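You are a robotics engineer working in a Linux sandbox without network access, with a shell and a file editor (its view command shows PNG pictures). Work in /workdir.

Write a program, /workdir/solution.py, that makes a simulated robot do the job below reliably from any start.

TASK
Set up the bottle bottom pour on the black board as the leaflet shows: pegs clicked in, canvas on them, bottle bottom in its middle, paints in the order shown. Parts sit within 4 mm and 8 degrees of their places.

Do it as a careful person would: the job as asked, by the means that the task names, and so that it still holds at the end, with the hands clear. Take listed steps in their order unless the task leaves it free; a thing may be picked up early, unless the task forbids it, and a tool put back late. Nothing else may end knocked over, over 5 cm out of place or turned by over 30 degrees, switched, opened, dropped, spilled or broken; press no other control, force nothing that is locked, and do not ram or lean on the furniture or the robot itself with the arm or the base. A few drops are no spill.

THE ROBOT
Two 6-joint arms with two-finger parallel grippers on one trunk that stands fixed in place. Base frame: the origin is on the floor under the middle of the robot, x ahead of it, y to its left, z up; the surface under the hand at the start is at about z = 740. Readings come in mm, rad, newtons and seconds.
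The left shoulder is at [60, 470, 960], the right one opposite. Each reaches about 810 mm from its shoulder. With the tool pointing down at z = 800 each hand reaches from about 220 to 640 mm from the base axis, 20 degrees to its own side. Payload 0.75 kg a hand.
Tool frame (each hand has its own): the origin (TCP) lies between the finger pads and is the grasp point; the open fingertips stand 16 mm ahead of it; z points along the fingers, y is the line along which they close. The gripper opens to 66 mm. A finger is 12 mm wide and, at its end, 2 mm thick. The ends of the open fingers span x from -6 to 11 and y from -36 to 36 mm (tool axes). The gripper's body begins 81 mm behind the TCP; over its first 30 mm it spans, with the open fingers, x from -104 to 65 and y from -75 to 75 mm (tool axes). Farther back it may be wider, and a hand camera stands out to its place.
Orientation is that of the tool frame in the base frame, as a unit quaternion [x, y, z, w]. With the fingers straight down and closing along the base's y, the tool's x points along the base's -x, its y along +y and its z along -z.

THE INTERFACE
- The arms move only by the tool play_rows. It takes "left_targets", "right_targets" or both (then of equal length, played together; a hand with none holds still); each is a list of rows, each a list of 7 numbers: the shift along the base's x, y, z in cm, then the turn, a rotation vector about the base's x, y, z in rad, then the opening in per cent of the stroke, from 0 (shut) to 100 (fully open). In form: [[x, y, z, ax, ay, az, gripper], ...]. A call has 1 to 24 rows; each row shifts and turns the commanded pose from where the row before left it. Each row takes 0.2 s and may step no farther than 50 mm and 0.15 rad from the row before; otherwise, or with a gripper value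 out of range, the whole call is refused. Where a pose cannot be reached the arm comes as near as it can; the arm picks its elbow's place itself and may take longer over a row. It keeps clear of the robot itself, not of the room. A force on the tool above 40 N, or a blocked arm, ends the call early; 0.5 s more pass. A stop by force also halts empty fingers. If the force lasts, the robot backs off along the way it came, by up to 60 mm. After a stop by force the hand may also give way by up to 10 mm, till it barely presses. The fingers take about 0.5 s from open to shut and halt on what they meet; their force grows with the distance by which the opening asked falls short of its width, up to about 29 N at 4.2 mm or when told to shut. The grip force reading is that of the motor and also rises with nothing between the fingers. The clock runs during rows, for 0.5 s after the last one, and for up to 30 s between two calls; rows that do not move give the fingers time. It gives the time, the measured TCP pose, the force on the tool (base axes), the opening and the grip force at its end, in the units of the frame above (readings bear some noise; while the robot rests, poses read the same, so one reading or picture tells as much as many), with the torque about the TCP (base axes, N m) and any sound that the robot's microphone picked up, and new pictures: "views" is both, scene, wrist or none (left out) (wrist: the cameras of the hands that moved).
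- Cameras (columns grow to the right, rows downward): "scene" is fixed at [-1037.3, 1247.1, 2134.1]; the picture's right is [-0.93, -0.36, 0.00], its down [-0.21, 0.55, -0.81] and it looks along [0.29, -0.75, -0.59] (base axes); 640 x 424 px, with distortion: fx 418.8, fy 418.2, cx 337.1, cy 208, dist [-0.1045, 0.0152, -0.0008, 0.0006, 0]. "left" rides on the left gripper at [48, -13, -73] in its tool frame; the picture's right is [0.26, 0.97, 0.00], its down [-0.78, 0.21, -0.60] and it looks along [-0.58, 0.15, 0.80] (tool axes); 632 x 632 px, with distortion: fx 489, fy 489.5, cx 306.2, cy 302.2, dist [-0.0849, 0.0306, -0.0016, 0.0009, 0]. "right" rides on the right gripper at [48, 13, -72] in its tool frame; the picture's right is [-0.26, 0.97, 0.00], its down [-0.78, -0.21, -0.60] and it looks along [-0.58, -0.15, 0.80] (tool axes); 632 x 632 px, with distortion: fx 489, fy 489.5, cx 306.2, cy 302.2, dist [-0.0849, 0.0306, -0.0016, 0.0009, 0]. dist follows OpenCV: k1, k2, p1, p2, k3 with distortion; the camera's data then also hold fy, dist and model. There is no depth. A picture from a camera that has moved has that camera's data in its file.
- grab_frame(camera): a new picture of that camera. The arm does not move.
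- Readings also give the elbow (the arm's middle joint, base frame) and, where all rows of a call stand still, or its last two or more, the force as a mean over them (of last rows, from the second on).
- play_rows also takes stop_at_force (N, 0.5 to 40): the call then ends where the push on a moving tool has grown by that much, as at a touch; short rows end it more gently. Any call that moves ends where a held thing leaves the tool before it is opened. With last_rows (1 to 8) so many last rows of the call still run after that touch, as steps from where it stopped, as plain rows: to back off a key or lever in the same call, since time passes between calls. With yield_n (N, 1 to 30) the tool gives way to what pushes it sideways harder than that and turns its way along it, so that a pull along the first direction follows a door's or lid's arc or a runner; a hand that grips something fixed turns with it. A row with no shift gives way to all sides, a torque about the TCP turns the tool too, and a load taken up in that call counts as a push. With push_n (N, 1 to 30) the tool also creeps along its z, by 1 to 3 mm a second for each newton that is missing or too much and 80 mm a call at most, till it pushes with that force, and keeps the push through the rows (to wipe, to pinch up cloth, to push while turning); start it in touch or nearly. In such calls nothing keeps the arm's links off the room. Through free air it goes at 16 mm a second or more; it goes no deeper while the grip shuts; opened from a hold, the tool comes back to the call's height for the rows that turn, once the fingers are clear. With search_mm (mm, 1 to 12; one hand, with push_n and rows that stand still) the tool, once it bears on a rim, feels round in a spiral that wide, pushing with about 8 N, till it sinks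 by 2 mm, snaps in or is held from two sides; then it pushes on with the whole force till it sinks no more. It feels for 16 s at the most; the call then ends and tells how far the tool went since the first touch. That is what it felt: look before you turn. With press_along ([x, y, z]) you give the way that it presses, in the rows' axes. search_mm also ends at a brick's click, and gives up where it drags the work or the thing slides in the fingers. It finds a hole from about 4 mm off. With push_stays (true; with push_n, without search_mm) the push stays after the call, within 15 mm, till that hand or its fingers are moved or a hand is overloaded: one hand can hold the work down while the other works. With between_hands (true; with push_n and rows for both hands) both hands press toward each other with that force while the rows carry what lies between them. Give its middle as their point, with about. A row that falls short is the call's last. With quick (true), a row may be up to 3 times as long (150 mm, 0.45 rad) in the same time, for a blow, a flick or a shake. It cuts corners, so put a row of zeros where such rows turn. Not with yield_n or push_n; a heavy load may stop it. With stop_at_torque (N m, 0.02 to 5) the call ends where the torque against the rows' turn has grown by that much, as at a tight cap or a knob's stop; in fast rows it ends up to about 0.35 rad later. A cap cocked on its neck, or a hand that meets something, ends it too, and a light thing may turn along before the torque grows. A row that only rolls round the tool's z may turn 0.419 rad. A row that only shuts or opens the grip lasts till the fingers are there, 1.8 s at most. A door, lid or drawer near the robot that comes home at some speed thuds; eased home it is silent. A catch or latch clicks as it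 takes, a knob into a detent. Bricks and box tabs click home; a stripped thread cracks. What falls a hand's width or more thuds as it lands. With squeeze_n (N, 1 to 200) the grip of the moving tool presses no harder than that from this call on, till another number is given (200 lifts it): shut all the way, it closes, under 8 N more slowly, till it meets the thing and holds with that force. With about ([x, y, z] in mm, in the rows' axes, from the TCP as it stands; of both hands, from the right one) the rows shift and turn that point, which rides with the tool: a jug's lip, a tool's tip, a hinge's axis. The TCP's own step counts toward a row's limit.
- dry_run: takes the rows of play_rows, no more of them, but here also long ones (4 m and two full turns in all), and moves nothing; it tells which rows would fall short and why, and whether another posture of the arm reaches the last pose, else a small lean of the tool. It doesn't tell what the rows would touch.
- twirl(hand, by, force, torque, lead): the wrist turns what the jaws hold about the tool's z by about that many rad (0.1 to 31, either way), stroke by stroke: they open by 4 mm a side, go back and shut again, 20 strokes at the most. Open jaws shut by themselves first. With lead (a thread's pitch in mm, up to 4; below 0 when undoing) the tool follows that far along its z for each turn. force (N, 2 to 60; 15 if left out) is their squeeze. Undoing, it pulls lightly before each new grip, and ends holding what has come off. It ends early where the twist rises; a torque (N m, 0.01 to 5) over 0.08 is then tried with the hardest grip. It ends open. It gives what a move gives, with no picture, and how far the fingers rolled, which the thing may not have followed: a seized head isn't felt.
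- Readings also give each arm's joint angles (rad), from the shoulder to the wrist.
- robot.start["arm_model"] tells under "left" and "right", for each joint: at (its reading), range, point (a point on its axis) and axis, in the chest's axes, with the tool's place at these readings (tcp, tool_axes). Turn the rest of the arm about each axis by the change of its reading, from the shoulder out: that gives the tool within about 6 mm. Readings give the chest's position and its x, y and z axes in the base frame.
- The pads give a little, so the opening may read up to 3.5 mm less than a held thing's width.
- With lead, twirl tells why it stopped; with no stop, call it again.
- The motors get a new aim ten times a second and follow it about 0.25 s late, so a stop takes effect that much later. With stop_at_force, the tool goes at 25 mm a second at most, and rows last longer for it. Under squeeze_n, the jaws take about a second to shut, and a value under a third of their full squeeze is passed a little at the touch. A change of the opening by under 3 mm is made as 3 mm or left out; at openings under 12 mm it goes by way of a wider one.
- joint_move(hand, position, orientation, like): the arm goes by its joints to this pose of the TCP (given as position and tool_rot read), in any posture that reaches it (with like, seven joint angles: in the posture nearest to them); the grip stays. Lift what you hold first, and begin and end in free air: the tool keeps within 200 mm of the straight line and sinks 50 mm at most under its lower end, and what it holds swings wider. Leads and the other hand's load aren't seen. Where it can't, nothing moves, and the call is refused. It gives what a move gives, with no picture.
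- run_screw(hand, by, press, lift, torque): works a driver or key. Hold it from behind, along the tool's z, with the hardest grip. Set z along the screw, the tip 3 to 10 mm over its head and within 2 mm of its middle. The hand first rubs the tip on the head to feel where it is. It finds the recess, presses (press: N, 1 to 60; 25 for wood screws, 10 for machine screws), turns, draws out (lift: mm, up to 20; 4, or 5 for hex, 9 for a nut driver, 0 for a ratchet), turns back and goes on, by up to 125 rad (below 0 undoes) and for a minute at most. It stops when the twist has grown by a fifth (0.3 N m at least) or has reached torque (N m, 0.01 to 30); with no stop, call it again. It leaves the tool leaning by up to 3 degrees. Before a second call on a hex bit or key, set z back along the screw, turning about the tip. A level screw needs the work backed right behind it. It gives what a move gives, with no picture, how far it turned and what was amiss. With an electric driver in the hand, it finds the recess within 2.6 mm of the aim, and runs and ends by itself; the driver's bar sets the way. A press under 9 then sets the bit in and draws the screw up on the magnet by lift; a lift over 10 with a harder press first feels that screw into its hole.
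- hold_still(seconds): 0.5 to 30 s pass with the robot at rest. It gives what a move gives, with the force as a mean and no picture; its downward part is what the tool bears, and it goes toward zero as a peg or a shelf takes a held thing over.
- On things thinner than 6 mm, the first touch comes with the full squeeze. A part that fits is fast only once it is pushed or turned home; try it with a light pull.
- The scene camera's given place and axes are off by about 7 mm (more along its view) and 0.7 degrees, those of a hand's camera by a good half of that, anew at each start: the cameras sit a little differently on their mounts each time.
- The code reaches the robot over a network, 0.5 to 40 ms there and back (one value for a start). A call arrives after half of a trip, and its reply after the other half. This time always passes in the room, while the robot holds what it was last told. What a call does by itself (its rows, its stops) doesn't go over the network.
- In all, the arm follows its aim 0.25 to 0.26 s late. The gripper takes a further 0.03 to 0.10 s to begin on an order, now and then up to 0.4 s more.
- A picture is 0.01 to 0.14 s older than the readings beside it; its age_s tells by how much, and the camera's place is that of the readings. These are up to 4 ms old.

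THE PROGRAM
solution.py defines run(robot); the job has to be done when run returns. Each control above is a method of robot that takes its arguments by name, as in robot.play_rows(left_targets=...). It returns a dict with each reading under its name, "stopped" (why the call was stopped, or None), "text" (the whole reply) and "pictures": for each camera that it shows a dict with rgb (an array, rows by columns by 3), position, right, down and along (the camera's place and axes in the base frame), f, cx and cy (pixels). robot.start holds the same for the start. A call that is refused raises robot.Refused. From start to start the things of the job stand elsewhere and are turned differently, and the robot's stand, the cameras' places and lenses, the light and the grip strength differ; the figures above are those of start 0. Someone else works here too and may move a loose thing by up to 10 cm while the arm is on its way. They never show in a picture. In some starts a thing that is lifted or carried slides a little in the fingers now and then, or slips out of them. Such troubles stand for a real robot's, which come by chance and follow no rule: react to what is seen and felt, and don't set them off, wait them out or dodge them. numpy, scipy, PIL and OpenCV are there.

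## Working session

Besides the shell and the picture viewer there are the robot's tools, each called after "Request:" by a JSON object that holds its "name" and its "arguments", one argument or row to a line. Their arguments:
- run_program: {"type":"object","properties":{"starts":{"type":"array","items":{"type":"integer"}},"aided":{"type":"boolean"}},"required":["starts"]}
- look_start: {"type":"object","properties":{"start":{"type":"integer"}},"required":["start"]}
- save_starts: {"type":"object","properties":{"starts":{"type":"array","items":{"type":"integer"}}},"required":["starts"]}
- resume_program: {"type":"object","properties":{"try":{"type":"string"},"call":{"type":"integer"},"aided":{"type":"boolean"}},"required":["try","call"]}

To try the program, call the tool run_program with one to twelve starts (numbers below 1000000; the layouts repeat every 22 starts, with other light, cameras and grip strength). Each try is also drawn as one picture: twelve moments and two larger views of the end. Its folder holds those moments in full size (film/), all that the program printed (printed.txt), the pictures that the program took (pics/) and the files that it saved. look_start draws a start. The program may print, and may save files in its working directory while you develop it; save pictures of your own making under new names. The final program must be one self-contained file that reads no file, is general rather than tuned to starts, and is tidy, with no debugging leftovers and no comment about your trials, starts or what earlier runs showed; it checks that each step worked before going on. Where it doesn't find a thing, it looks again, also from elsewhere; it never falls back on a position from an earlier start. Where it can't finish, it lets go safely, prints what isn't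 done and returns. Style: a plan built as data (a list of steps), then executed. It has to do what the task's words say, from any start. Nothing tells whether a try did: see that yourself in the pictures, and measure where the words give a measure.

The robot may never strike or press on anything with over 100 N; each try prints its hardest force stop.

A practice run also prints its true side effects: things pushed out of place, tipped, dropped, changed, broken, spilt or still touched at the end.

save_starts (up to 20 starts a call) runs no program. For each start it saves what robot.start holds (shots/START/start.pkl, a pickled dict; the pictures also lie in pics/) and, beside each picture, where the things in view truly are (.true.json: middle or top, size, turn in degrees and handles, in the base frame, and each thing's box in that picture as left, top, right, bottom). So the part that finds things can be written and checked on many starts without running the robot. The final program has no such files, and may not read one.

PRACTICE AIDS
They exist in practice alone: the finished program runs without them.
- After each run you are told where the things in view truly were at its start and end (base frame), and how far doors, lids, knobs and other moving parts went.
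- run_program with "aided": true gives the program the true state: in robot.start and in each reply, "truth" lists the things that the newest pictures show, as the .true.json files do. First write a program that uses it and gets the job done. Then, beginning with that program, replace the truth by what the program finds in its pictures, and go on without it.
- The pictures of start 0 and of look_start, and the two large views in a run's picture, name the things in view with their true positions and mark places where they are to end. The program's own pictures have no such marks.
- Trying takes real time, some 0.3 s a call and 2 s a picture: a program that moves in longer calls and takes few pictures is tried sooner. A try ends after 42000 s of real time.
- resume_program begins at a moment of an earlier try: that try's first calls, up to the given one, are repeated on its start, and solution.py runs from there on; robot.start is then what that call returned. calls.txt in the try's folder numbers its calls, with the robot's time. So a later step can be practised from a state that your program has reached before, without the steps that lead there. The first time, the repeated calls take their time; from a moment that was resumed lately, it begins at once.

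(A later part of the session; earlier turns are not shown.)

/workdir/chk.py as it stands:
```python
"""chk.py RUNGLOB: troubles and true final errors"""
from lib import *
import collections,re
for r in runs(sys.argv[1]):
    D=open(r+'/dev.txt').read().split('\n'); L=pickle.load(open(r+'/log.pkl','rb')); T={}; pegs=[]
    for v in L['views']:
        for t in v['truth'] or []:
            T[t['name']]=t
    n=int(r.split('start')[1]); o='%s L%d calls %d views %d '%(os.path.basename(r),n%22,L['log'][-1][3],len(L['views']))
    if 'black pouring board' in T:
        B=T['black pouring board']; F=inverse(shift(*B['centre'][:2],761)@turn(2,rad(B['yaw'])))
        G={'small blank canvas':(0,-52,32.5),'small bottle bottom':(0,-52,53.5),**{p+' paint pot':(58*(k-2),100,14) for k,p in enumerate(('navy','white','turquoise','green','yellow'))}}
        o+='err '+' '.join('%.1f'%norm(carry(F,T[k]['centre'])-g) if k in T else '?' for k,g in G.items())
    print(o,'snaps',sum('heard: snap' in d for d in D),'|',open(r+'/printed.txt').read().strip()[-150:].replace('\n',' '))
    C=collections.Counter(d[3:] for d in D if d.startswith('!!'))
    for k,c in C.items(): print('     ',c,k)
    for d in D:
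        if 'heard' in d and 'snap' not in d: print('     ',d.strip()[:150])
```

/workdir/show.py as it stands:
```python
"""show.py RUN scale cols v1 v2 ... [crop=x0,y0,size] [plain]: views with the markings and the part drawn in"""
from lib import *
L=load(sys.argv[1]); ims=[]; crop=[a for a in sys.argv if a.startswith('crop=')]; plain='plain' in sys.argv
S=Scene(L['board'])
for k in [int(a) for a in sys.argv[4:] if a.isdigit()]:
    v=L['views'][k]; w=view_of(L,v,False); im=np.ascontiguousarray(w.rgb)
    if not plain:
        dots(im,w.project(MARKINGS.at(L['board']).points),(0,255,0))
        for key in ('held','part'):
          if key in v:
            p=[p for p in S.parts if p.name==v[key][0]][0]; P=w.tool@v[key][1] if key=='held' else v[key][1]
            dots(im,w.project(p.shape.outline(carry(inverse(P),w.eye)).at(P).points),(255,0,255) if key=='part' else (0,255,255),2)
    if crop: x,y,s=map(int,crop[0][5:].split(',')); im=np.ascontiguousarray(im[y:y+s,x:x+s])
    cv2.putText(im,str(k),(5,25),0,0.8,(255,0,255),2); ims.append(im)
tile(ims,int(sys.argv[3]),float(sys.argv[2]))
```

Request:
{"name": "run_program", "arguments": {
  "starts": [97,98,99,100,101,102,103,104,105,106,107,109],
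  "aided": true
}}

```text
start 97: the program ran to its end; ended at 1210 s after 976 calls; force stops 0; side effects: none; picture: runs/043_start97/film.png
truly, at the start (base frame, mm): black pouring board middle [450.0, -2.0, 750.0], turned -89.0 degrees; small blank canvas middle [554.0, 348.0, 787.0], turned -88.0 degrees; small bottle bottom middle [281.0, -208.0, 758.0], turned -61.0 degrees; navy paint pot middle [652.0, -353.0, 760.0], turned -96.0 degrees; white paint pot middle [459.0, -465.0, 760.0], turned -2.0 degrees; turquoise paint pot middle [327.0, -328.0, 775.0], turned 77.0 degrees; green paint pot middle [367.0, -215.0, 775.0], turned 35.0 degrees; yellow paint pot middle [503.0, -327.0, 775.0], turned 113.0 degrees; red peg middle [577.0, 192.0, 749.0], turned 58.0 degrees; red peg middle [338.0, 262.0, 757.0], turned -142.0 degrees; red peg middle [365.0, 376.0, 758.0], turned -22.0 degrees; paint pot board middle [448.0, -300.0, 744.0], turned -90.0 degrees
truly, at the end (base frame, mm): black pouring board middle [449.0, -2.0, 750.0], turned -89.0 degrees; small blank canvas middle [398.0, -4.0, 794.0], turned -89.0 degrees; small bottle bottom middle [399.0, -2.0, 815.0], turned -161.0 degrees; navy paint pot middle [546.0, 117.0, 775.0], turned 173.0 degrees; white paint pot middle [549.0, 58.0, 775.0], turned -26.0 degrees; turquoise paint pot middle [550.0, 1.0, 775.0], turned -119.0 degrees; green paint pot middle [550.0, -57.0, 775.0], turned -165.0 degrees; yellow paint pot middle [552.0, -115.0, 775.0], turned -68.0 degrees; paint pot board middle [448.0, -300.0, 744.0], turned -90.0 degrees; canvas board middle [504.0, 345.0, 759.0], turned -88.0 degrees
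The pour is set up.

start 98: the program ran to its end; ended at 1271 s after 1023 calls; force stops 0; side effects: none; picture: runs/043_start98/film.png
truly, at the start (base frame, mm): black pouring board middle [446.0, -6.0, 750.0], turned -94.0 degrees; small blank canvas middle [491.0, 309.0, 787.0], turned -93.0 degrees; small bottle bottom middle [381.0, -228.0, 762.0], turned 147.0 degrees; navy paint pot middle [456.0, -395.0, 775.0], turned 0.0 degrees; white paint pot middle [477.0, -224.0, 775.0], turned 170.0 degrees; turquoise paint pot middle [539.0, -454.0, 760.0], turned 24.0 degrees; green paint pot middle [581.0, -249.0, 775.0], turned -64.0 degrees; yellow paint pot middle [373.0, -341.0, 775.0], turned -100.0 degrees; red peg middle [296.0, 303.0, 758.0], turned -28.0 degrees; red peg middle [261.0, 378.0, 749.0], turned 176.0 degrees; red peg middle [363.0, 208.0, 758.0], turned -40.0 degrees; red peg middle [506.0, 411.0, 758.0], turned -90.0 degrees; paint pot board middle [448.0, -298.0, 744.0], turned -88.0 degrees; canvas board middle [442.0, 312.0, 759.0], turned -93.0 degrees
truly, at the end (base frame, mm): black pouring board middle [446.0, -6.0, 750.0], turned -94.0 degrees; small blank canvas middle [394.0, -3.0, 794.0], turned -93.0 degrees; small bottle bottom middle [395.0, -2.0, 815.0], turned -22.0 degrees; navy paint pot middle [553.0, 102.0, 775.0], turned 164.0 degrees; white paint pot middle [551.0, 46.0, 775.0], turned 100.0 degrees; turquoise paint pot middle [545.0, -13.0, 775.0], turned -129.0 degrees; green paint pot middle [542.0, -71.0, 775.0], turned -40.0 degrees; yellow paint pot middle [538.0, -128.0, 775.0], turned 146.0 degrees; canvas board middle [442.0, 312.0, 759.0], turned -93.0 degrees; paint pot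 board middle [448.0, -298.0, 744.0], turned -88.0 degrees
The pour is set up.

start 99: the program ran to its end; ended at 1116 s after 910 calls; force stops 0; side effects: none; picture: runs/043_start99/film.png
truly, at the start (base frame, mm): black pouring board middle [421.0, 64.0, 750.0], turned -91.0 degrees; small blank canvas middle [498.0, 355.0, 787.0], turned -87.0 degrees; small bottle bottom middle [318.0, -167.0, 762.0], turned 127.0 degrees; navy paint pot middle [434.0, -396.0, 761.0], turned -70.0 degrees; white paint pot middle [571.0, -288.0, 775.0], turned 163.0 degrees; turquoise paint pot middle [319.0, -308.0, 775.0], turned -61.0 degrees; green paint pot middle [491.0, -301.0, 775.0], turned 25.0 degrees; yellow paint pot middle [466.0, -216.0, 775.0], turned 151.0 degrees; red peg middle [360.0, 444.0, 758.0], turned -86.0 degrees; red peg middle [281.0, 345.0, 749.0], turned 176.0 degrees; red peg middle [374.0, 295.0, 758.0], turned -2.0 degrees; red peg middle [307.0, 491.0, 749.0], turned 125.0 degrees; paint pot board middle [459.0, -230.0, 744.0], turned -85.0 degrees; canvas board middle [448.0, 353.0, 759.0], turned -87.0 degrees
truly, at the end (base frame, mm): black pouring board middle [421.0, 64.0, 750.0], turned -91.0 degrees; small blank canvas middle [369.0, 65.0, 794.0], turned -91.0 degrees; small bottle bottom middle [369.0, 64.0, 815.0], turned -20.0 degrees; navy paint pot middle [523.0, 178.0, 775.0], turned 125.0 degrees; white paint pot middle [522.0, 119.0, 775.0], turned 143.0 degrees; turquoise paint pot middle [521.0, 62.0, 775.0], turned 101.0 degrees; green paint pot middle [520.0, 4.0, 775.0], turned -157.0 degrees; yellow paint pot middle [519.0, -54.0, 775.0], turned -45.0 degrees; canvas board middle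 [448.0, 353.0, 759.0], turned -87.0 degrees; paint pot board middle [459.0, -230.0, 744.0], turned -85.0 degrees
The pour is set up.

start 100: the program ran to its end; ended at 1096 s after 915 calls; force stops 0; side effects: none; picture: runs/043_start100/film.png
truly, at the start (base frame, mm): black pouring board middle [448.0, 0.0, 750.0], turned -90.0 degrees; small blank canvas middle [498.0, 300.0, 787.0], turned -90.0 degrees; small bottle bottom middle [305.0, -274.0, 762.0], turned -6.0 degrees; navy paint pot middle [533.0, -298.0, 775.0], turned 84.0 degrees; white paint pot middle [431.0, -198.0, 775.0], turned 85.0 degrees; turquoise paint pot middle [303.0, -386.0, 775.0], turned -118.0 degrees; green paint pot middle [509.0, -220.0, 775.0], turned 116.0 degrees; yellow paint pot middle [645.0, -197.0, 760.0], turned -62.0 degrees; red peg middle [266.0, 428.0, 750.0], turned 150.0 degrees; red peg middle [279.0, 348.0, 750.0], turned -155.0 degrees; red peg middle [310.0, 162.0, 749.0], turned 81.0 degrees; red peg middle [356.0, 450.0, 749.0], turned 111.0 degrees; canvas board middle [448.0, 300.0, 759.0], turned -90.0 degrees; paint pot board middle [448.0, -300.0, 744.0], turned -90.0 degrees; pouring leaflet middle [774.0, 33.0, 873.0], turned -93.0 degrees
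truly, at the end (base frame, mm): black pouring board middle [448.0, 0.0, 750.0], turned -90.0 degrees; small blank canvas middle [395.0, 0.0, 794.0], turned -89.0 degrees; small bottle bottom middle [397.0, 0.0, 815.0], turned -162.0 degrees; navy paint pot middle [547.0, 116.0, 775.0], turned -176.0 degrees; white paint pot middle [548.0, 59.0, 775.0], turned -136.0 degrees; turquoise paint pot middle [549.0, 1.0, 775.0], turned 138.0 degrees; green paint pot middle [548.0, -58.0, 775.0], turned 55.0 degrees; yellow paint pot middle [547.0, -117.0, 775.0], turned 72.0 degrees; canvas board middle [448.0, 300.0, 759.0], turned -90.0 degrees; paint pot board middle [448.0, -300.0, 744.0], turned -90.0 degrees
The pour is set up.

start 101: the program ran to its end; ended at 1092 s after 924 calls; force stops 0; side effects: none; picture: runs/043_start101/film.png
truly, at the start (base frame, mm): black pouring board middle [448.0, -50.0, 750.0], turned -90.0 degrees; small blank canvas middle [492.0, 283.0, 787.0], turned -93.0 degrees; small bottle bottom middle [306.0, -326.0, 762.0], turned -76.0 degrees; navy paint pot middle [381.0, -277.0, 775.0], turned 93.0 degrees; white paint pot middle [585.0, -429.0, 775.0], turned -161.0 degrees; turquoise paint pot middle [336.0, -511.0, 760.0], turned -158.0 degrees; green paint pot middle [596.0, -245.0, 775.0], turned 92.0 degrees; yellow paint pot middle [535.0, -319.0, 775.0], turned -165.0 degrees; red peg middle [300.0, 145.0, 750.0], turned -156.0 degrees; red peg middle [296.0, 237.0, 759.0], turned 142.0 degrees; red peg middle [455.0, 180.0, 758.0], turned 49.0 degrees; red peg middle [383.0, 136.0, 749.0], turned -54.0 degrees; paint pot board middle [448.0, -350.0, 744.0], turned -90.0 degrees; canvas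 board middle [442.0, 286.0, 759.0], turned -93.0 degrees
truly, at the end (base frame, mm): black pouring board middle [448.0, -49.0, 750.0], turned -90.0 degrees; small blank canvas middle [395.0, -49.0, 794.0], turned -90.0 degrees; small bottle bottom middle [394.0, -50.0, 815.0], turned -18.0 degrees; navy paint pot middle [547.0, 65.0, 775.0], turned -89.0 degrees; white paint pot middle [548.0, 9.0, 775.0], turned -18.0 degrees; turquoise paint pot middle [548.0, -51.0, 775.0], turned 55.0 degrees; yellow paint pot middle [548.0, -165.0, 775.0], turned -115.0 degrees; red peg middle [334.0, -111.0, 768.0], turned 56.0 degrees; red peg middle [458.0, -111.0, 768.0], turned 83.0 degrees; red peg middle [334.0, 13.0, 768.0], turned 113.0 degrees; red peg middle [458.0, 13.0, 768.0], turned -165.0 degrees; paint pot board middle [448.0, -350.0, 744.0], turned -90.0 degrees; canvas board middle [442.0, 286.0, 759.0], turned -93.0 degrees
The pour is set up.

start 102: the program ran to its end; ended at 1332 s after 1094 calls; force stops 0; side effects: none; picture: runs/043_start102/film.png
truly, at the start (base frame, mm): black pouring board middle [460.0, 33.0, 750.0], turned -91.0 degrees; small blank canvas middle [488.0, 357.0, 787.0], turned -91.0 degrees; small bottle bottom middle [429.0, -290.0, 762.0], turned 105.0 degrees; navy paint pot middle [582.0, -281.0, 775.0], turned 23.0 degrees; white paint pot middle [448.0, -414.0, 760.0], turned -25.0 degrees; turquoise paint pot middle [490.0, -177.0, 775.0], turned -49.0 degrees; green paint pot middle [340.0, -211.0, 775.0], turned 124.0 degrees; yellow paint pot middle [580.0, -398.0, 761.0], turned 24.0 degrees; red peg middle [546.0, 236.0, 751.0], turned -122.0 degrees; red peg middle [378.0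, 274.0, 759.0], turned 29.0 degrees; red peg middle [362.0, 483.0, 749.0], turned 67.0 degrees; red peg middle [608.0, 286.0, 749.0], turned -77.0 degrees; paint pot board middle [448.0, -250.0, 744.0], turned -90.0 degrees; canvas board middle [438.0, 358.0, 759.0], turned -91.0 degrees; pouring leaflet middle [750.0, 178.0, 873.0], turned -94.0 degrees
truly, at the end (base frame, mm): black pouring board middle [460.0, 33.0, 750.0], turned -91.0 degrees; small blank canvas middle [408.0, 34.0, 794.0], turned -91.0 degrees; small bottle bottom middle [407.0, 35.0, 815.0], turned -19.0 degrees; navy paint pot middle [562.0, 148.0, 775.0], turned 127.0 degrees; white paint pot middle [561.0, 90.0, 775.0], turned 22.0 degrees; turquoise paint pot middle [560.0, 32.0, 775.0], turned 70.0 degrees; green paint pot middle [561.0, -26.0, 775.0], turned -80.0 degrees; yellow paint pot middle [552.0, -77.0, 776.0], turned -162.0 degrees; canvas board middle [438.0, 358.0, 759.0], turned -91.0 degrees; paint pot board middle [448.0, -250.0, 744.0], turned -90.0 degrees
Giving up: the yellow paint cannot be set in place.
Not in place: yellow paint.

start 103: the program ran to its end; ended at 1149 s after 956 calls; force stops 0; side effects: none; picture: runs/043_start103/film.png
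truly, at the start (base frame, mm): black pouring board middle [509.0, -52.0, 750.0], turned -94.0 degrees; small blank canvas middle [538.0, 254.0, 787.0], turned -99.0 degrees; small bottle bottom middle [395.0, -332.0, 762.0], turned -63.0 degrees; navy paint pot middle [356.0, -422.0, 775.0], turned -102.0 degrees; white paint pot middle [509.0, -374.0, 775.0], turned 19.0 degrees; turquoise paint pot middle [480.0, -281.0, 775.0], turned -154.0 degrees; green paint pot middle [581.0, -348.0, 775.0], turned -97.0 degrees; yellow paint pot middle [490.0, -464.0, 775.0], turned -154.0 degrees; red peg middle [344.0, 124.0, 750.0], turned 77.0 degrees; red peg middle [444.0, 346.0, 758.0], turned 4.0 degrees; red peg middle [489.0, 162.0, 758.0], turned -8.0 degrees; canvas board middle [489.0, 262.0, 759.0], turned -99.0 degrees; paint pot board middle [496.0, -371.0, 744.0], turned -83.0 degrees
truly, at the end (base frame, mm): black pouring board middle [509.0, -52.0, 750.0], turned -93.0 degrees; small blank canvas middle [457.0, -48.0, 794.0], turned -93.0 degrees; small bottle bottom middle [458.0, -49.0, 815.0], turned 122.0 degrees; navy paint pot middle [615.0, 58.0, 775.0], turned 94.0 degrees; white paint pot middle [612.0, 0.0, 775.0], turned -62.0 degrees; turquoise paint pot middle [608.0, -58.0, 775.0], turned 94.0 degrees; green paint pot middle [605.0, -117.0, 775.0], turned -158.0 degrees; yellow paint pot middle [602.0, -175.0, 775.0], turned 115.0 degrees; paint pot board middle [496.0, -371.0, 744.0], turned -83.0 degrees; canvas board middle [489.0, 262.0, 759.0], turned -99.0 degrees
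The pour is set up.

start 104: the program ran to its end; ended at 1642 s after 1444 calls; force stops 0; side effects: none; picture: runs/043_start104/film.png
truly, at the start (base frame, mm): black pouring board middle [456.0, -99.0, 750.0], turned 83.0 degrees; small blank canvas middle [486.0, 249.0, 787.0], turned -90.0 degrees; small bottle bottom middle [347.0, -369.0, 762.0], turned 179.0 degrees; navy paint pot middle [450.0, -311.0, 775.0], turned -31.0 degrees; white paint pot middle [437.0, -440.0, 775.0], turned -63.0 degrees; turquoise paint pot middle [595.0, -512.0, 775.0], turned 85.0 degrees; green paint pot middle [570.0, -326.0, 775.0], turned 175.0 degrees; yellow paint pot middle [386.0, -565.0, 760.0], turned 177.0 degrees; red peg middle [380.0, 206.0, 758.0], turned 102.0 degrees; red peg middle [332.0, 148.0, 758.0], turned 51.0 degrees; red peg middle [482.0, 147.0, 759.0], turned 17.0 degrees; paint pot board middle [454.0, -402.0, 744.0], turned -94.0 degrees; canvas board middle [436.0, 249.0, 759.0], turned -90.0 degrees; pouring leaflet middle [743.0, -55.0, 873.0], turned -89.0 degrees
truly, at the end (base frame, mm): black pouring board middle [456.0, -99.0, 750.0], turned 83.0 degrees; small blank canvas middle [507.0, -105.0, 794.0], turned 173.0 degrees; small bottle bottom middle [347.0, -369.0, 762.0], turned 179.0 degrees; navy paint pot middle [450.0, -311.0, 775.0], turned -31.0 degrees; white paint pot middle [437.0, -440.0, 775.0], turned -63.0 degrees; turquoise paint pot middle [595.0, -512.0, 775.0], turned 85.0 degrees; green paint pot middle [570.0, -326.0, 775.0], turned 175.0 degrees; yellow paint pot middle [386.0, -565.0, 760.0], turned 177.0 degrees; red peg middle [453.0, -36.0, 767.0], turned 47.0 degrees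; red peg middle [439.0, -159.0, 768.0], turned 150.0 degrees; paint pot board middle [454.0, -402.0, 744.0], turned -94.0 degrees; canvas board middle [436.0, 249.0, 759.0], turned -90.0 degrees
Giving up: the canvas cannot be set in place.
Not in place: bottle bottom, navy paint, white paint, turquoise paint, green paint, yellow paint.

start 105: the program ran to its end; ended at 1580 s after 1348 calls; force stops 0; side effects: none; picture: runs/043_start105/film.png
truly, at the start (base frame, mm): black pouring board middle [462.0, -91.0, 750.0], turned -93.0 degrees; small blank canvas middle [498.0, 200.0, 787.0], turned -90.0 degrees; small bottle bottom middle [380.0, -311.0, 762.0], turned -75.0 degrees; navy paint pot middle [596.0, -518.0, 775.0], turned 145.0 degrees; white paint pot middle [454.0, -363.0, 775.0], turned -89.0 degrees; turquoise paint pot middle [321.0, -489.0, 775.0], turned 127.0 degrees; green paint pot middle [528.0, -382.0, 775.0], turned -133.0 degrees; yellow paint pot middle [468.0, -565.0, 761.0], turned -179.0 degrees; red peg middle [433.0, 318.0, 751.0], turned 140.0 degrees; red peg middle [299.0, 320.0, 749.0], turned -75.0 degrees; red peg middle [629.0, 113.0, 749.0], turned 51.0 degrees; red peg middle [391.0, 130.0, 758.0], turned 91.0 degrees; paint pot board middle [455.0, -413.0, 744.0], turned -89.0 degrees; canvas board middle [448.0, 200.0, 759.0], turned -90.0 degrees
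truly, at the end (base frame, mm): black pouring board middle [462.0, -91.0, 750.0], turned -93.0 degrees; small blank canvas middle [410.0, -88.0, 794.0], turned -93.0 degrees; small bottle bottom middle [409.0, -87.0, 815.0], turned -22.0 degrees; navy paint pot middle [569.0, 19.0, 775.0], turned 126.0 degrees; white paint pot middle [566.0, -39.0, 775.0], turned 155.0 degrees; turquoise paint pot middle [562.0, -97.0, 775.0], turned 30.0 degrees; green paint pot middle [559.0, -155.0, 775.0], turned -105.0 degrees; yellow paint pot middle [556.0, -212.0, 775.0], turned -36.0 degrees; red peg middle [344.0, -146.0, 768.0], turned 119.0 degrees; red peg middle [468.0, -153.0, 767.0], turned 158.0 degrees; paint pot board middle [455.0, -413.0, 744.0], turned -89.0 degrees; canvas board middle [448.0, 200.0, 759.0], turned -90.0 degrees
The pour is set up.

start 106: the program ran to its end; ended at 1311 s after 1119 calls; force stops 0; side effects: none; picture: runs/043_start106/film.png
truly, at the start (base frame, mm): black pouring board middle [528.0, -10.0, 750.0], turned -89.0 degrees; small blank canvas middle [600.0, 300.0, 787.0], turned -94.0 degrees; small bottle bottom middle [463.0, -289.0, 762.0], turned -90.0 degrees; navy paint pot middle [631.0, -376.0, 775.0], turned 53.0 degrees; white paint pot middle [566.0, -264.0, 775.0], turned -36.0 degrees; turquoise paint pot middle [414.0, -387.0, 775.0], turned -81.0 degrees; green paint pot middle [688.0, -251.0, 775.0], turned -147.0 degrees; yellow paint pot middle [561.0, -347.0, 775.0], turned -93.0 degrees; red peg middle [637.0, 195.0, 759.0], turned -158.0 degrees; red peg middle [468.0, 328.0, 759.0], turned -41.0 degrees; red peg middle [473.0, 252.0, 759.0], turned 167.0 degrees; red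 peg middle [500.0, 430.0, 751.0], turned 34.0 degrees; canvas board middle [551.0, 303.0, 759.0], turned -94.0 degrees; paint pot board middle [564.0, -297.0, 744.0], turned -93.0 degrees
truly, at the end (base frame, mm): black pouring board middle [528.0, -10.0, 750.0], turned -89.0 degrees; small blank canvas middle [476.0, -11.0, 794.0], turned -89.0 degrees; small bottle bottom middle [477.0, -13.0, 815.0], turned 127.0 degrees; navy paint pot middle [624.0, 108.0, 775.0], turned 94.0 degrees; white paint pot middle [628.0, 50.0, 775.0], turned -46.0 degrees; turquoise paint pot middle [628.0, -9.0, 775.0], turned 167.0 degrees; green paint pot middle [629.0, -65.0, 775.0], turned -149.0 degrees; yellow paint pot middle [629.0, -125.0, 775.0], turned -172.0 degrees; canvas board middle [551.0, 303.0, 759.0], turned -94.0 degrees; paint pot board middle [564.0, -297.0, 744.0], turned -93.0 degrees
The pour is set up.

start 107: the program ran to its end; ended at 1068 s after 878 calls; force stops 0; side effects: none; picture: runs/043_start107/film.png
truly, at the start (base frame, mm): black pouring board middle [448.0, -100.0, 750.0], turned -90.0 degrees; small blank canvas middle [499.0, 192.0, 787.0], turned -95.0 degrees; small bottle bottom middle [283.0, -462.0, 758.0], turned 59.0 degrees; navy paint pot middle [572.0, -423.0, 775.0], turned -52.0 degrees; white paint pot middle [639.0, -297.0, 760.0], turned 95.0 degrees; turquoise paint pot middle [437.0, -563.0, 760.0], turned 3.0 degrees; green paint pot middle [348.0, -317.0, 775.0], turned 47.0 degrees; yellow paint pot middle [460.0, -303.0, 775.0], turned -56.0 degrees; red peg middle [494.0, 415.0, 750.0], turned -101.0 degrees; red peg middle [384.0, 127.0, 758.0], turned -12.0 degrees;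 red peg middle [372.0, 251.0, 758.0], turned 56.0 degrees; red peg middle [292.0, 64.0, 750.0], turned -39.0 degrees; paint pot board middle [448.0, -400.0, 744.0], turned -90.0 degrees; canvas board middle [449.0, 197.0, 759.0], turned -95.0 degrees
truly, at the end (base frame, mm): black pouring board middle [448.0, -100.0, 750.0], turned -90.0 degrees; small blank canvas middle [396.0, -99.0, 794.0], turned -90.0 degrees; small bottle bottom middle [396.0, -99.0, 815.0], turned -90.0 degrees; navy paint pot middle [548.0, 16.0, 775.0], turned 79.0 degrees; white paint pot middle [548.0, -44.0, 775.0], turned -169.0 degrees; turquoise paint pot middle [548.0, -100.0, 775.0], turned 175.0 degrees; green paint pot middle [549.0, -159.0, 775.0], turned -134.0 degrees; yellow paint pot middle [549.0, -216.0, 775.0], turned -10.0 degrees; paint pot board middle [448.0, -400.0, 744.0], turned -90.0 degrees; canvas board middle [450.0, 197.0, 759.0], turned -95.0 degrees
The pour is set up.

start 109: the program ran to its end; ended at 995 s after 828 calls; force stops 0; side effects: none; picture: runs/043_start109/film.png
truly, at the start (base frame, mm): black pouring board middle [442.0, -54.0, 750.0], turned -92.0 degrees; small blank canvas middle [494.0, 263.0, 787.0], turned -98.0 degrees; small bottle bottom middle [521.0, -448.0, 762.0], turned 88.0 degrees; navy paint pot middle [634.0, -359.0, 760.0], turned 93.0 degrees; white paint pot middle [461.0, -271.0, 775.0], turned 72.0 degrees; turquoise paint pot middle [423.0, -504.0, 760.0], turned -179.0 degrees; green paint pot middle [561.0, -284.0, 775.0], turned -15.0 degrees; yellow paint pot middle [365.0, -322.0, 775.0], turned 113.0 degrees; red peg middle [370.0, 183.0, 759.0], turned 86.0 degrees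; red peg middle [399.0, 332.0, 758.0], turned 41.0 degrees; red peg middle [305.0, 326.0, 758.0], turned 1.0 degrees; red peg middle [397.0, 277.0, 758.0], turned 12.0 degrees; paint pot board middle [433.0, -344.0, 744.0], turned -90.0 degrees; canvas board middle [444.0, 270.0, 759.0], turned -98.0 degrees
truly, at the end (base frame, mm): black pouring board middle [442.0, -54.0, 750.0], turned -92.0 degrees; small blank canvas middle [390.0, -52.0, 794.0], turned -92.0 degrees; small bottle bottom middle [392.0, -53.0, 815.0], turned 124.0 degrees; navy paint pot middle [546.0, 57.0, 775.0], turned 29.0 degrees; white paint pot middle [544.0, 0.0, 775.0], turned -117.0 degrees; turquoise paint pot middle [542.0, -58.0, 775.0], turned -8.0 degrees; green paint pot middle [539.0, -116.0, 775.0], turned 20.0 degrees; yellow paint pot middle [536.0, -173.0, 775.0], turned 125.0 degrees; paint pot board middle [433.0, -344.0, 744.0], turned -90.0 degrees; canvas board middle [444.0, 270.0, 759.0], turned -98.0 degrees
The pour is set up.
```

```bash
cd /workdir && python chk.py '043_*' | cut -c1-150; grep -h END runs/043_*/dev.txt | tr '\n' ' '
```

```text
043_start100 L12 calls 915 views 171 err 1.1 1.1 1.0 1.0 1.4 0.0 1.4 snaps 4 | The pour is set up.
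      1 the peg 4 is not where it was thought to be
043_start101 L13 calls 924 views 166 err 1.1 2.3 2.2 0.0 2.0 0.0 0.0 snaps 4 | The pour is set up.
      1 the peg 1 is not where it was thought to be
043_start102 L14 calls 1094 views 194 err 0.5 1.6 0.8 0.8 0.7 2.2 9.8 snaps 4 | Giving up: the yellow paint cannot be set in place. Not in place: yell
      1 the peg 4 is not where it was thought to be
      1 the yellow paint is not where it was thought to be
      4 no hand can take the yellow paint
043_start103 L15 calls 956 views 176 err 1.4 1.1 0.6 0.7 1.2 2.0 2.1 snaps 4 | The pour is set up.
      1 the peg 1 is not where it was thought to be
043_start104 L16 calls 1444 views 251 err 0.9 313.2 153.1 308.2 487.4 361.4 593.7 snaps 4 | Giving up: the canvas cannot be set in place. Not in place
      3 the peg 3 is not where it was thought to be
      1 the peg 3 is nowhere to be seen
      12 the left arm has no straight way
      2 something is in the way of the left hand
      1 the canvas has slipped from the fingers
043_start105 L17 calls 1348 views 238 err 0.6 1.7 1.2 1.3 0.8 0.9 0.2 snaps 4 | The pour is set up.
      1 the peg 2 is not where it was thought to be
      2 the peg 3 does not find its hole
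      1 the peg 4 does not find its hole
043_start106 L18 calls 1119 views 201 err 0.5 2.4 2.0 1.1 0.7 1.2 1.3 snaps 4 | The pour is set up.
      1 the left arm has no straight way
043_start107 L19 calls 878 views 168 err 1.1 1.1 0.0 2.0 0.0 1.4 1.0 snaps 4 | The pour is set up.
      1 the peg 2 is not where it was thought to be
043_start109 L21 calls 828 views 150 err 0.5 2.2 1.4 0.5 0.5 1.1 1.9 snaps 4 | The pour is set up.
043_start97 L9 calls 976 views 178 err 1.6 2.2 1.6 1.1 1.6 1.2 1.6 snaps 4 | The pour is set up.
      1 something is in the way of the left hand
043_start98 L10 calls 1023 views 193 err 0.8 1.1 1.1 1.6 0.8 0.3 0.8 snaps 4 | The pour is set up.
      1 the peg 2 is not where it was thought to be
      2 the peg 4 is not where it was thought to be
043_start99 L11 calls 910 views 169 err 0.5 1.0 0.2 1.2 0.3 0.3 0.3 snaps 4 | The pour is set up.
END 103.684351472 MB 289 END 106.531678238 MB 281 END 117.890404519 MB 286 END 115.839509534 MB 282 END 140.949605654 MB 387 END 140.50324128 MB 274 END 114.133406259 MB 286 END 104.390472321 MB 291 END 97.550833227 MB 295 END 129.570691744 MB 282 END 141.931156034 MB 288 END 107.214738588 MB 285 
```

```bash
cd /workdir && sed -n '/checkpoint green/,$p' runs/043_start102/dev.txt | grep -v REFUSED | cut -c1-150 | head -40; echo ======; sed -n '/checkpoint peg 4/,$p' runs/043_start104/dev.txt | grep -v REFUSED | cut -c1-120 | head -50
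```

```text
== checkpoint green paint call 1014
 plan yellow paint right g42 tilt 18 cost 0.2 -> right g42 tilt 65 cost 0.6 GOAL
  v178 confirm  [0.2 0.3 -0.2 | 0.8 0.3 -0.0] 53/55
  v179 confirm  [0.3 0.1 -0.8 | -0.0 0.0 0.5] 51/55
  v180 confirm  [-0.3 -0.2 -1.0 | 0.7 0.3 -0.4] 49/52
  #1033 shut gap 39.9
  v181 in hand [-0.7 0.1 1.9 | 0.1 0.6 -0.1] 33/36 (slid 34/36) gap 39.9
  v182 in hand [-1.3 -0.1 0.6 | -0.3 -0.4 0.6] 30/35 (slid 34/36) gap 39.3
  v183 in hand [-0.0 -0.1 0.0 | -0.1 -0.1 0.2] 33/35 (slid 33/35) gap 39.3
  v184 confirm FAIL [2.4 -3.7 -0.1 | -1.5 -6.4 -0.0] 38/114
!! the yellow paint is not where it was thought to be
  v187 located [556.1 -74.  775.7] lean 64
!! no hand can take the yellow paint
  v189 located [556.2 -73.9 775.9] lean 64
!! no hand can take the yellow paint
  v191 located [556.1 -74.1 775.9] lean 64
!! no hand can take the yellow paint
  v193 located [556.2 -73.9 776.1] lean 64
!! no hand can take the yellow paint
END 117.890404519 MB 286
======
== checkpoint peg 4 call 904
 plan canvas left g17 tilt 55 cost 3.4 -> left g17 tilt 66 cost 3.2 GOAL
  v174 confirm  [1.0 0.1 0.4 | -0.3 -0.2 0.0] 67/73
  v175 confirm  [-0.3 -0.1 -0.6 | -0.1 -0.0 0.1] 69/73
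  v176 confirm  [-0.0 -0.2 0.1 | -0.0 -0.0 0.1] 70/72
  #922 shut gap 27.9
  v177 in hand [2.5 3.5 6.1 | -1.4 1.8 -0.1] 85/174 (slid 145/174) gap 16.3
  v179 in hand [0.0 0.0 0.0 | 0.0 0.0 0.0] 41/274 (slid 136/274) gap 16.3
  #957 approach err [0.8 -0.3 2.2 | -0.2 -0.2 0.0]
  #958 shut gap 16.7
  v180 lying [12.5 -0.2 0.8 | 0.9 -1.9 7.9] 233/282
  #972 approach err [1.6 -3.2 1.8 | -0.2 -0.3 8.0]
!! the left arm has no straight way
  #973 shut gap 21.1
  v183 in hand [11.5 0.3 -2.2 | 0.6 8.9 -0.4] 30/274 (slid 250/272) gap 16.3
 plan canvas held -> left g17 tilt 58 cost 6.2 GOAL
  v185 in hand [0.1 -0.4 -0.6 | 0.1 -0.1 0.3] 270/348 (slid 271/348) gap 16.3
  #1003 approach err [-15.7 -4.2 -0.8 | 2.0 0.3 -1.6]
!! something is in the way of the left hand
  v187 in hand [0.4 -2.4 -0.4 | 1.7 0.2 0.6] 257/348 (slid 258/348) gap 16.3
 plan canvas held -> left g17 tilt 58 cost 5.8 GOAL
  v189 in hand [-0.2 2.8 -0.1 | -0.6 -0.5 -0.7] 280/348 (slid 277/348) gap 16.3
  #1033 shut gap 16.7
  #1039 approach err [12.1 -2.9 36.3 | -3.0 0.2 0.4]
!! something is in the way of the left hand
  #1040 shut gap 19.0
  v191 in hand [-3.8 -0.2 5.8 | -1.4 -3.5 0.0] 107/348 (slid 271/348) gap 16.3
 plan canvas held -> left g17 tilt 56 cost 7.8 GOAL
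  v193 in hand [-0.3 -1.9 0.8 | 0.2 -0.1 -0.1] 248/274 (slid 249/274) gap 16.3
  #1066 approach err [-0.3 16.8 -0.8 | 0.5 -0.9 -1.0]
!! the left arm has no straight way
  v195 in hand [-0.2 0.1 -0.2 | 0.1 0.1 0.1] 255/274 (slid 255/274) gap 16.3
 plan canvas held -> left g17 tilt 54 cost 7.6 GOAL
  v197 in hand [0.3 2.0 -0.8 | -0.1 0.1 0.4] 247/274 (slid 246/274) gap 16.3
  #1091 approach err [1.9 19.3 16.9 | -0.7 -2.7 -1.3]
!! the left arm has no straight way
  v199 in hand [-0.2 -1.4 0.4 | 0.5 -0.1 -0.2] 289/315 (slid 290/315) gap 16.3
 plan canvas held -> left g17 tilt 54 cost 9.0 GOAL
  v201 in hand [0.3 0.6 0.2 | -0.5 0.0 0.3] 236/274 (slid 236/274) gap 16.3
  #1116 approach err [2.1 21.2 11.2 | -0.4 -2.8 -1.0]
!! the left arm has no straight way
  v203 in hand [-0.4 -0.8 -0.4 | 0.6 -0.0 -0.2] 287/315 (slid 287/315) gap 16.3
 plan canvas held -> left g17 tilt 54 cost 10.6 GOAL
  v205 in hand [-0.1 -2.1 2.3 | -0.4 -0.2 0.1] 287/315 (slid 287/315) gap 16.3
  #1141 approach err [1.2 19.8 8.7 | -0.7 -1.9 -1.1]
!! the left arm has no straight way
  v207 in hand [0.1 1.3 -2.1 | 0.5 0.2 -0.1] 286/315 (slid 285/315) gap 16.3
 plan canvas held -> left g17 tilt 54 cost 12.0 GOAL
  v209 in hand [0.7 0.6 -0.6 | -0.3 0.1 0.3] 249/274 (slid 247/274) gap 16.3
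  #1166 approach err [3.4 21.7 12.7 | -0.4 -2.7 -1.0]
```

```bash
cd /workdir && python show.py 043_start102 0.62 3 182 183 184 185 186 187 && cp v/a.png v/b.png && python show.py 043_start104 0.62 3 176 177 178 179 180 181
```

```text
(no output)
```

View /workdir/v/b.png

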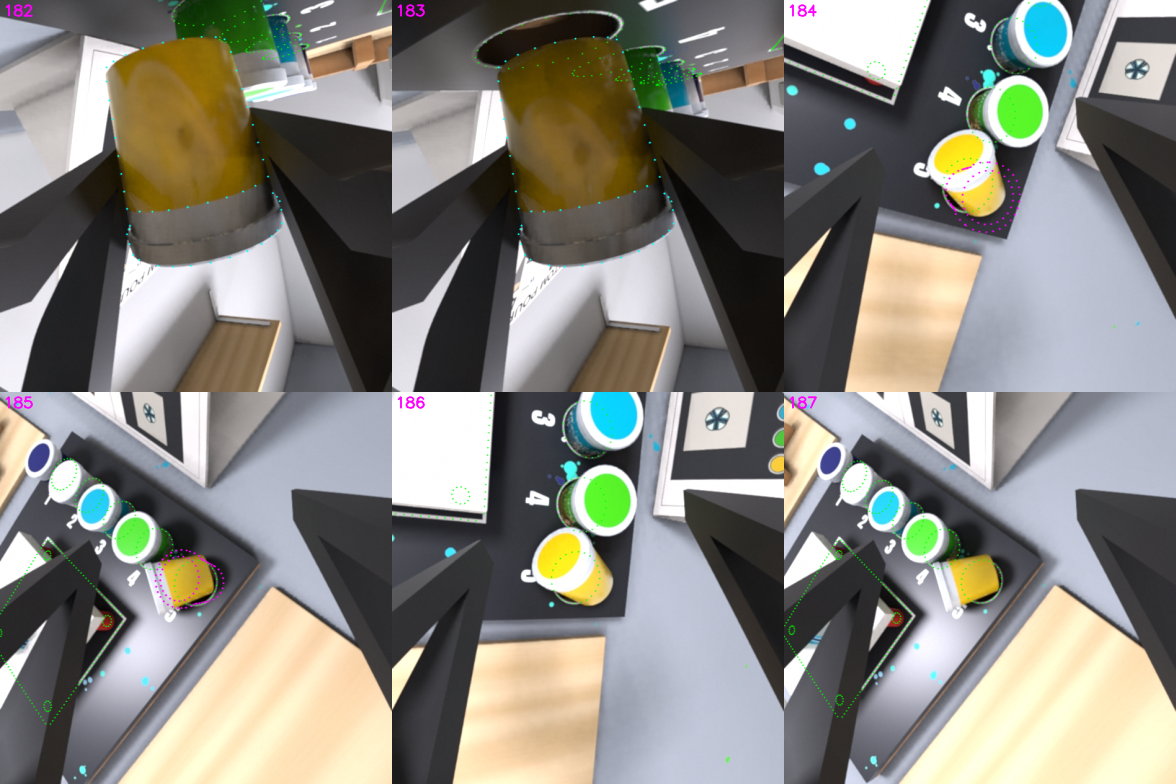

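View /workdir/v/a.png

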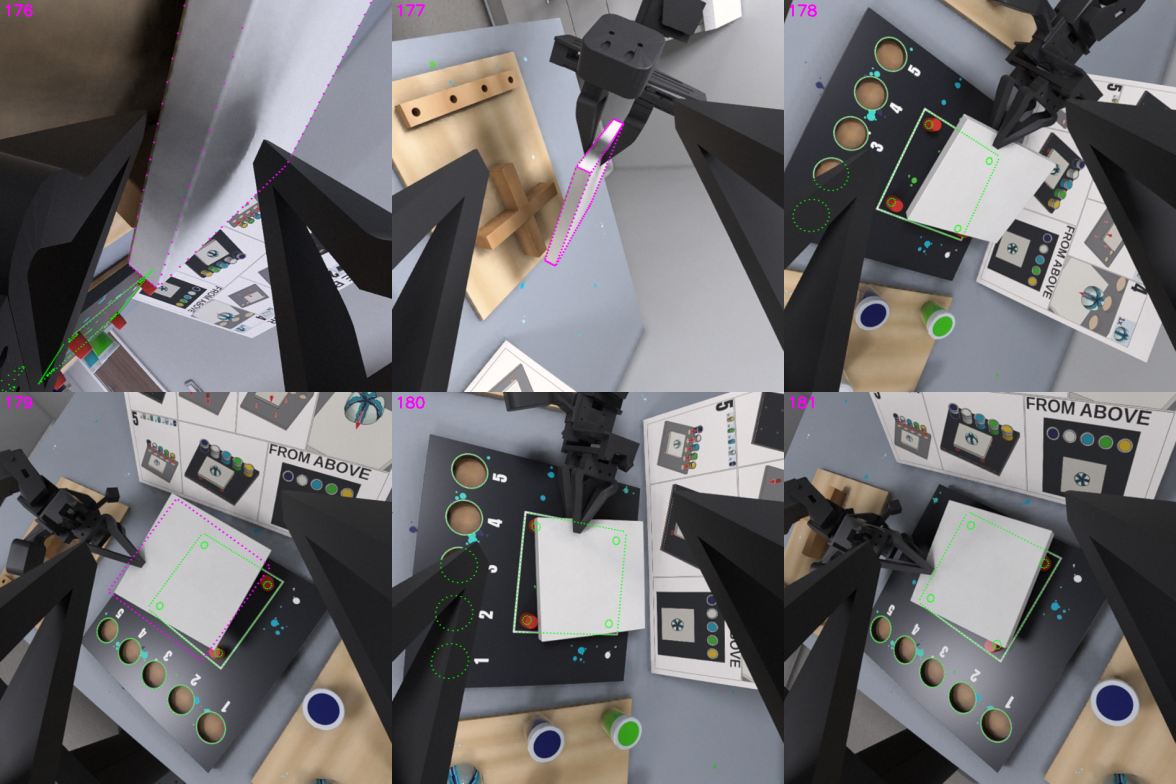

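```bash
cd /workdir && cat t4.py; python t4.py 043_start104 996 1004 | cut -c1-200;  python t4.py 043_start104 1033 1040 | cut -c1-200; python t4.py 043_start104 1060 1067 | cut -c1-200; echo; python t4.py 043_start102 1043 1056 | cut -c1-200
```

```text
from lib import *
L=load(sys.argv[1]); a,b=int(sys.argv[2]),int(sys.argv[3])
np.set_printoptions(precision=3, suppress=True, linewidth=200)
for m in L['moves']:
    if a<=m['n']<=b:
        A=fake_arm(m['hand'],L['errors'][m['hand']])
        print(m['n'],m['kind'],'rows',0 if m['aims'] is None else len(m['aims']),'q',m['q'],'q-aim',m['q']-m['aim'],'dq',m['q']-m['q0'],'F',np.round(m['F']),A.tool_at(m['q'])[:3,3].round(1))
996 play rows 0 q [0.058 0.03  1.872 1.34  1.156 1.211] q-aim [-0.003  0.001  0.016 -0.008 -0.004 -0.009] dq [ 0.001  0.    -0.001  0.     0.     0.001] F [-10.  -1.  -2.] [ 468.2 -271.2 1096.5]
997 swing rows 6 q [ 0.31  -0.08   1.786  1.018  1.022  1.273] q-aim [-0.007  0.036  0.014  0.004  0.011 -0.004] dq [ 0.252 -0.11  -0.086 -0.322 -0.134  0.062] F [ 0. -1. -8.] [ 423.5 -204.5 1123.2]
998 play rows 0 q [ 0.311 -0.081  1.784  1.014  1.021  1.273] q-aim [-0.006  0.035  0.013 -0.     0.01  -0.004] dq [ 0.001 -0.001 -0.002 -0.004 -0.001 -0.   ] F [ 2. -1. -6.] [ 423.5 -204.4 1123.6]
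1000 play rows 3 q [-1.201  1.084  0.716  1.051  0.916  0.129] q-aim [-0.004  0.011  0.012 -0.011  0.008  0.004] dq [ 0.011  0.02  -0.025 -0.018 -0.015 -0.013] F [-7. 16.  3.] [ 435.2 -120.3  873. ]
1001 play rows 4 q [-1.195  1.102  0.681  1.042  0.907  0.131] q-aim [-0.01   0.014  0.004 -0.013  0.013  0.006] dq [ 0.005  0.018 -0.036 -0.009 -0.008  0.002] F [-12.  23.   4.] [ 439.1 -124.1  874.1
1002 play rows 4 q [-1.189  1.11   0.662  1.04   0.887  0.12 ] q-aim [-0.016  0.006  0.014 -0.01   0.006  0.009] dq [ 0.006  0.008 -0.019 -0.002 -0.02  -0.012] F [-15.  21.   6.] [ 443.  -127.8  876.7
1004 play rows 4 q [-1.212  1.068  0.739  1.062  0.929  0.136] q-aim [ 0.003  0.061 -0.002 -0.01  -0.003 -0.005] dq [-0.023 -0.044  0.082  0.033  0.042  0.011] F [ 10. -26.  -7.] [ 429.4 -119.5  876.5
1033 play rows 0 q [-1.167  1.156  0.609  1.052  0.87   0.082] q-aim [ 0.004  0.016 -0.008 -0.01   0.002  0.012] dq [ 0.     0.001 -0.001 -0.008 -0.005  0.01 ] F [ 1. -5.  3.] [ 458.3 -126.3  867.7]
1034 play rows 3 q [-1.171  1.166  0.628  1.071  0.865  0.061] q-aim [ 0.003  0.016 -0.001 -0.001 -0.003 -0.001] dq [-0.005  0.009  0.019  0.019 -0.005 -0.021] F [ 2. -3.  2.] [ 455.2 -125.3  855.7]
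1035 play rows 2 q [-1.174  1.165  0.637  1.084  0.867  0.063] q-aim [ 0.005  0.015 -0.004 -0.003 -0.001  0.001] dq [-0.002 -0.001  0.009  0.012  0.002  0.002] F [ 5. -6.  2.] [ 454.3 -124.5  854.1]
1036 play rows 4 q [-1.179  1.172  0.648  1.089  0.861  0.052] q-aim [ 0.004  0.01  -0.005 -0.007  0.007  0.008] dq [-0.006  0.007  0.011  0.005 -0.006 -0.011] F [-1.  4.  5.] [ 450.  -125.4  845.4]
1037 play rows 4 q [-1.185  1.178  0.667  1.109  0.853  0.033] q-aim [ 0.004  0.008  0.004 -0.005 -0.001  0.001] dq [-0.005  0.006  0.019  0.021 -0.008 -0.019] F [-5. 15.  4.] [ 446.5 -125.3  836.5]
1038 play rows 3 q [-1.188  1.18   0.672  1.126  0.857  0.017] q-aim [ 0.005  0.     0.009 -0.    -0.007  0.002] dq [-0.003  0.002  0.005  0.017  0.004 -0.016] F [ 4. -5.  4.] [ 445.6 -124.7  835. ]
1040 play rows 0 q [-1.188  1.181  0.671  1.138  0.857  0.003] q-aim [ 0.     0.035  0.003  0.009  0.003 -0.011] dq [-0.    -0.     0.     0.013 -0.    -0.014] F [ 3. -5. -0.] [ 446.4 -125.1  836.3]
1061 play rows 0 q [ 0.908 -0.053  1.668  0.141  0.859  1.647] q-aim [-0.002  0.     0.014 -0.005  0.005  0.   ] dq [ 0.     0.001 -0.002  0.     0.     0.   ] F [-5. -8. -4.] [ 333.3  -89.  1096.7]
1062 swing rows 6 q [ 0.413 -0.05   1.698  0.538  0.645  2.615] q-aim [ 0.005  0.002 -0.003 -0.007  0.008 -0.006] dq [-0.494  0.003  0.03   0.397 -0.214  0.968] F [2. 1. 7.] [ 491.9 -216.5 1126.9]
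1063 play rows 0 q [ 0.412 -0.05   1.699  0.542  0.645  2.615] q-aim [ 0.003  0.002 -0.002 -0.003  0.007 -0.006] dq [-0.002  0.     0.001  0.004 -0.001  0.   ] F [0. 2. 7.] [ 492.2 -217.  1126.8]
1065 play rows 3 q [-0.639  1.105  0.615  2.243 -1.163 -0.207] q-aim [0.004 0.008 0.023 0.001 0.005 0.008] dq [-0.011  0.032 -0.051  0.012 -0.013 -0.037] F [-21.  15.   1.] [492.7 -29.  883.5]
1066 play rows 4 q [-0.649  1.148  0.53   2.251 -1.182 -0.259] q-aim [ 0.004  0.01   0.016  0.01  -0.001  0.004] dq [-0.01   0.043 -0.085  0.008 -0.019 -0.052] F [-13.  10.   1.] [492.4 -36.8 884.1]
1067 play rows 4 q [-0.627  1.079  0.654  2.243 -1.159 -0.175] q-aim [-0.002  0.066 -0.013  0.011 -0.01  -0.006] dq [ 0.022 -0.069  0.124 -0.008  0.024  0.084] F [ 24. -17.  -5.] [495.8 -21.6 886.4]

1043 play rows 2 q [ 0.46   0.905  1.465  1.848  0.71  -2.295] q-aim [-0.001  0.046  0.008 -0.005 -0.005  0.004] dq [ 0.001 -0.008  0.009  0.003 -0.    -0.003] F [ 13.   5. -10.] [558.7 -84.8 798.3]
1045 play rows 3 q [ 0.46   0.92   1.458  1.854  0.711 -2.304] q-aim [-0.001  0.004  0.012 -0.01  -0.004  0.01 ] dq [ 0.     0.016 -0.007  0.006  0.001 -0.009] F [-11.  -6.   6.] [558.7 -84.7 791.8]
1046 play rows 3 q [ 0.46   0.937  1.452  1.878  0.71  -2.337] q-aim [-0.001  0.005  0.014  0.003 -0.008 -0.006] dq [-0.     0.017 -0.006  0.025 -0.001 -0.033] F [-8. -4.  6.] [560.3 -85.1 785.5]
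1047 play rows 3 q [ 0.46   0.95   1.438  1.868  0.711 -2.327] q-aim [-0.001  0.001  0.009 -0.007 -0.011  0.004] dq [ 0.001  0.013 -0.014 -0.01   0.001  0.01 ] F [-8. -4.  8.] [560.5 -83.9 781.4]
1048 play rows 0 q [ 0.461  0.95   1.438  1.866  0.711 -2.328] q-aim [-0.     0.001  0.009 -0.009 -0.012  0.003] dq [ 0.    -0.    -0.    -0.002 -0.001 -0.001] F [-1. -1.  1.] [560.4 -83.8 781.3]
1049 play rows 0 q [ 0.461  0.95   1.438  1.866  0.711 -2.328] q-aim [-0.     0.001  0.009 -0.009 -0.012  0.003] dq [0. 0. 0. 0. 0. 0.] F [-1. -1.  1.] [560.4 -83.8 781.3]
1050 play rows 9 q [ 0.46   0.842  1.472  1.777  0.69  -2.218] q-aim [-0.001  0.05  -0.    -0.002  0.003 -0.004] dq [-0.    -0.108  0.034 -0.089 -0.02   0.11 ] F [13.  6. -8.] [560.9 -84.  825.9]
1051 play rows 0 q [ 0.46   0.842  1.471  1.77   0.692 -2.208] q-aim [-0.001  0.05  -0.001 -0.009  0.005  0.006] dq [-0.001  0.    -0.001 -0.007  0.002  0.009] F [-3. -1.  1.] [560.4 -84.2 825.5]
1052 swing rows 6 q [ 0.537  0.717  1.423  1.157  0.723 -0.52 ] q-aim [-0.002  0.051  0.012  0.001 -0.002 -0.007] dq [ 0.077 -0.125 -0.048 -0.613  0.031  1.688] F [ 2.  1. -7.] [512.2 -61.2 859.7]
1053 swing rows 6 q [0.61  0.591 1.373 0.544 0.754 1.175] q-aim [-0.004  0.05   0.01   0.001  0.001 -0.002] dq [ 0.073 -0.126 -0.05  -0.612  0.031  1.696] F [ 1.  0. -7.] [502.4 -74.5 898.1]
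1054 play rows 0 q [0.611 0.589 1.372 0.543 0.754 1.177] q-aim [-0.003  0.048  0.01   0.     0.002 -0.001] dq [ 0.    -0.002 -0.001 -0.001  0.     0.002] F [ 2. -0. -7.] [502.5 -74.4 899.1]
1056 play rows 0 q [0.611 0.589 1.371 0.543 0.754 1.176] q-aim [-0.003  0.049  0.008  0.     0.002 -0.001] dq [ 0.     0.    -0.002  0.     0.    -0.001] F [ 3.  1. -7.] [502.7 -74.  899.6]
```

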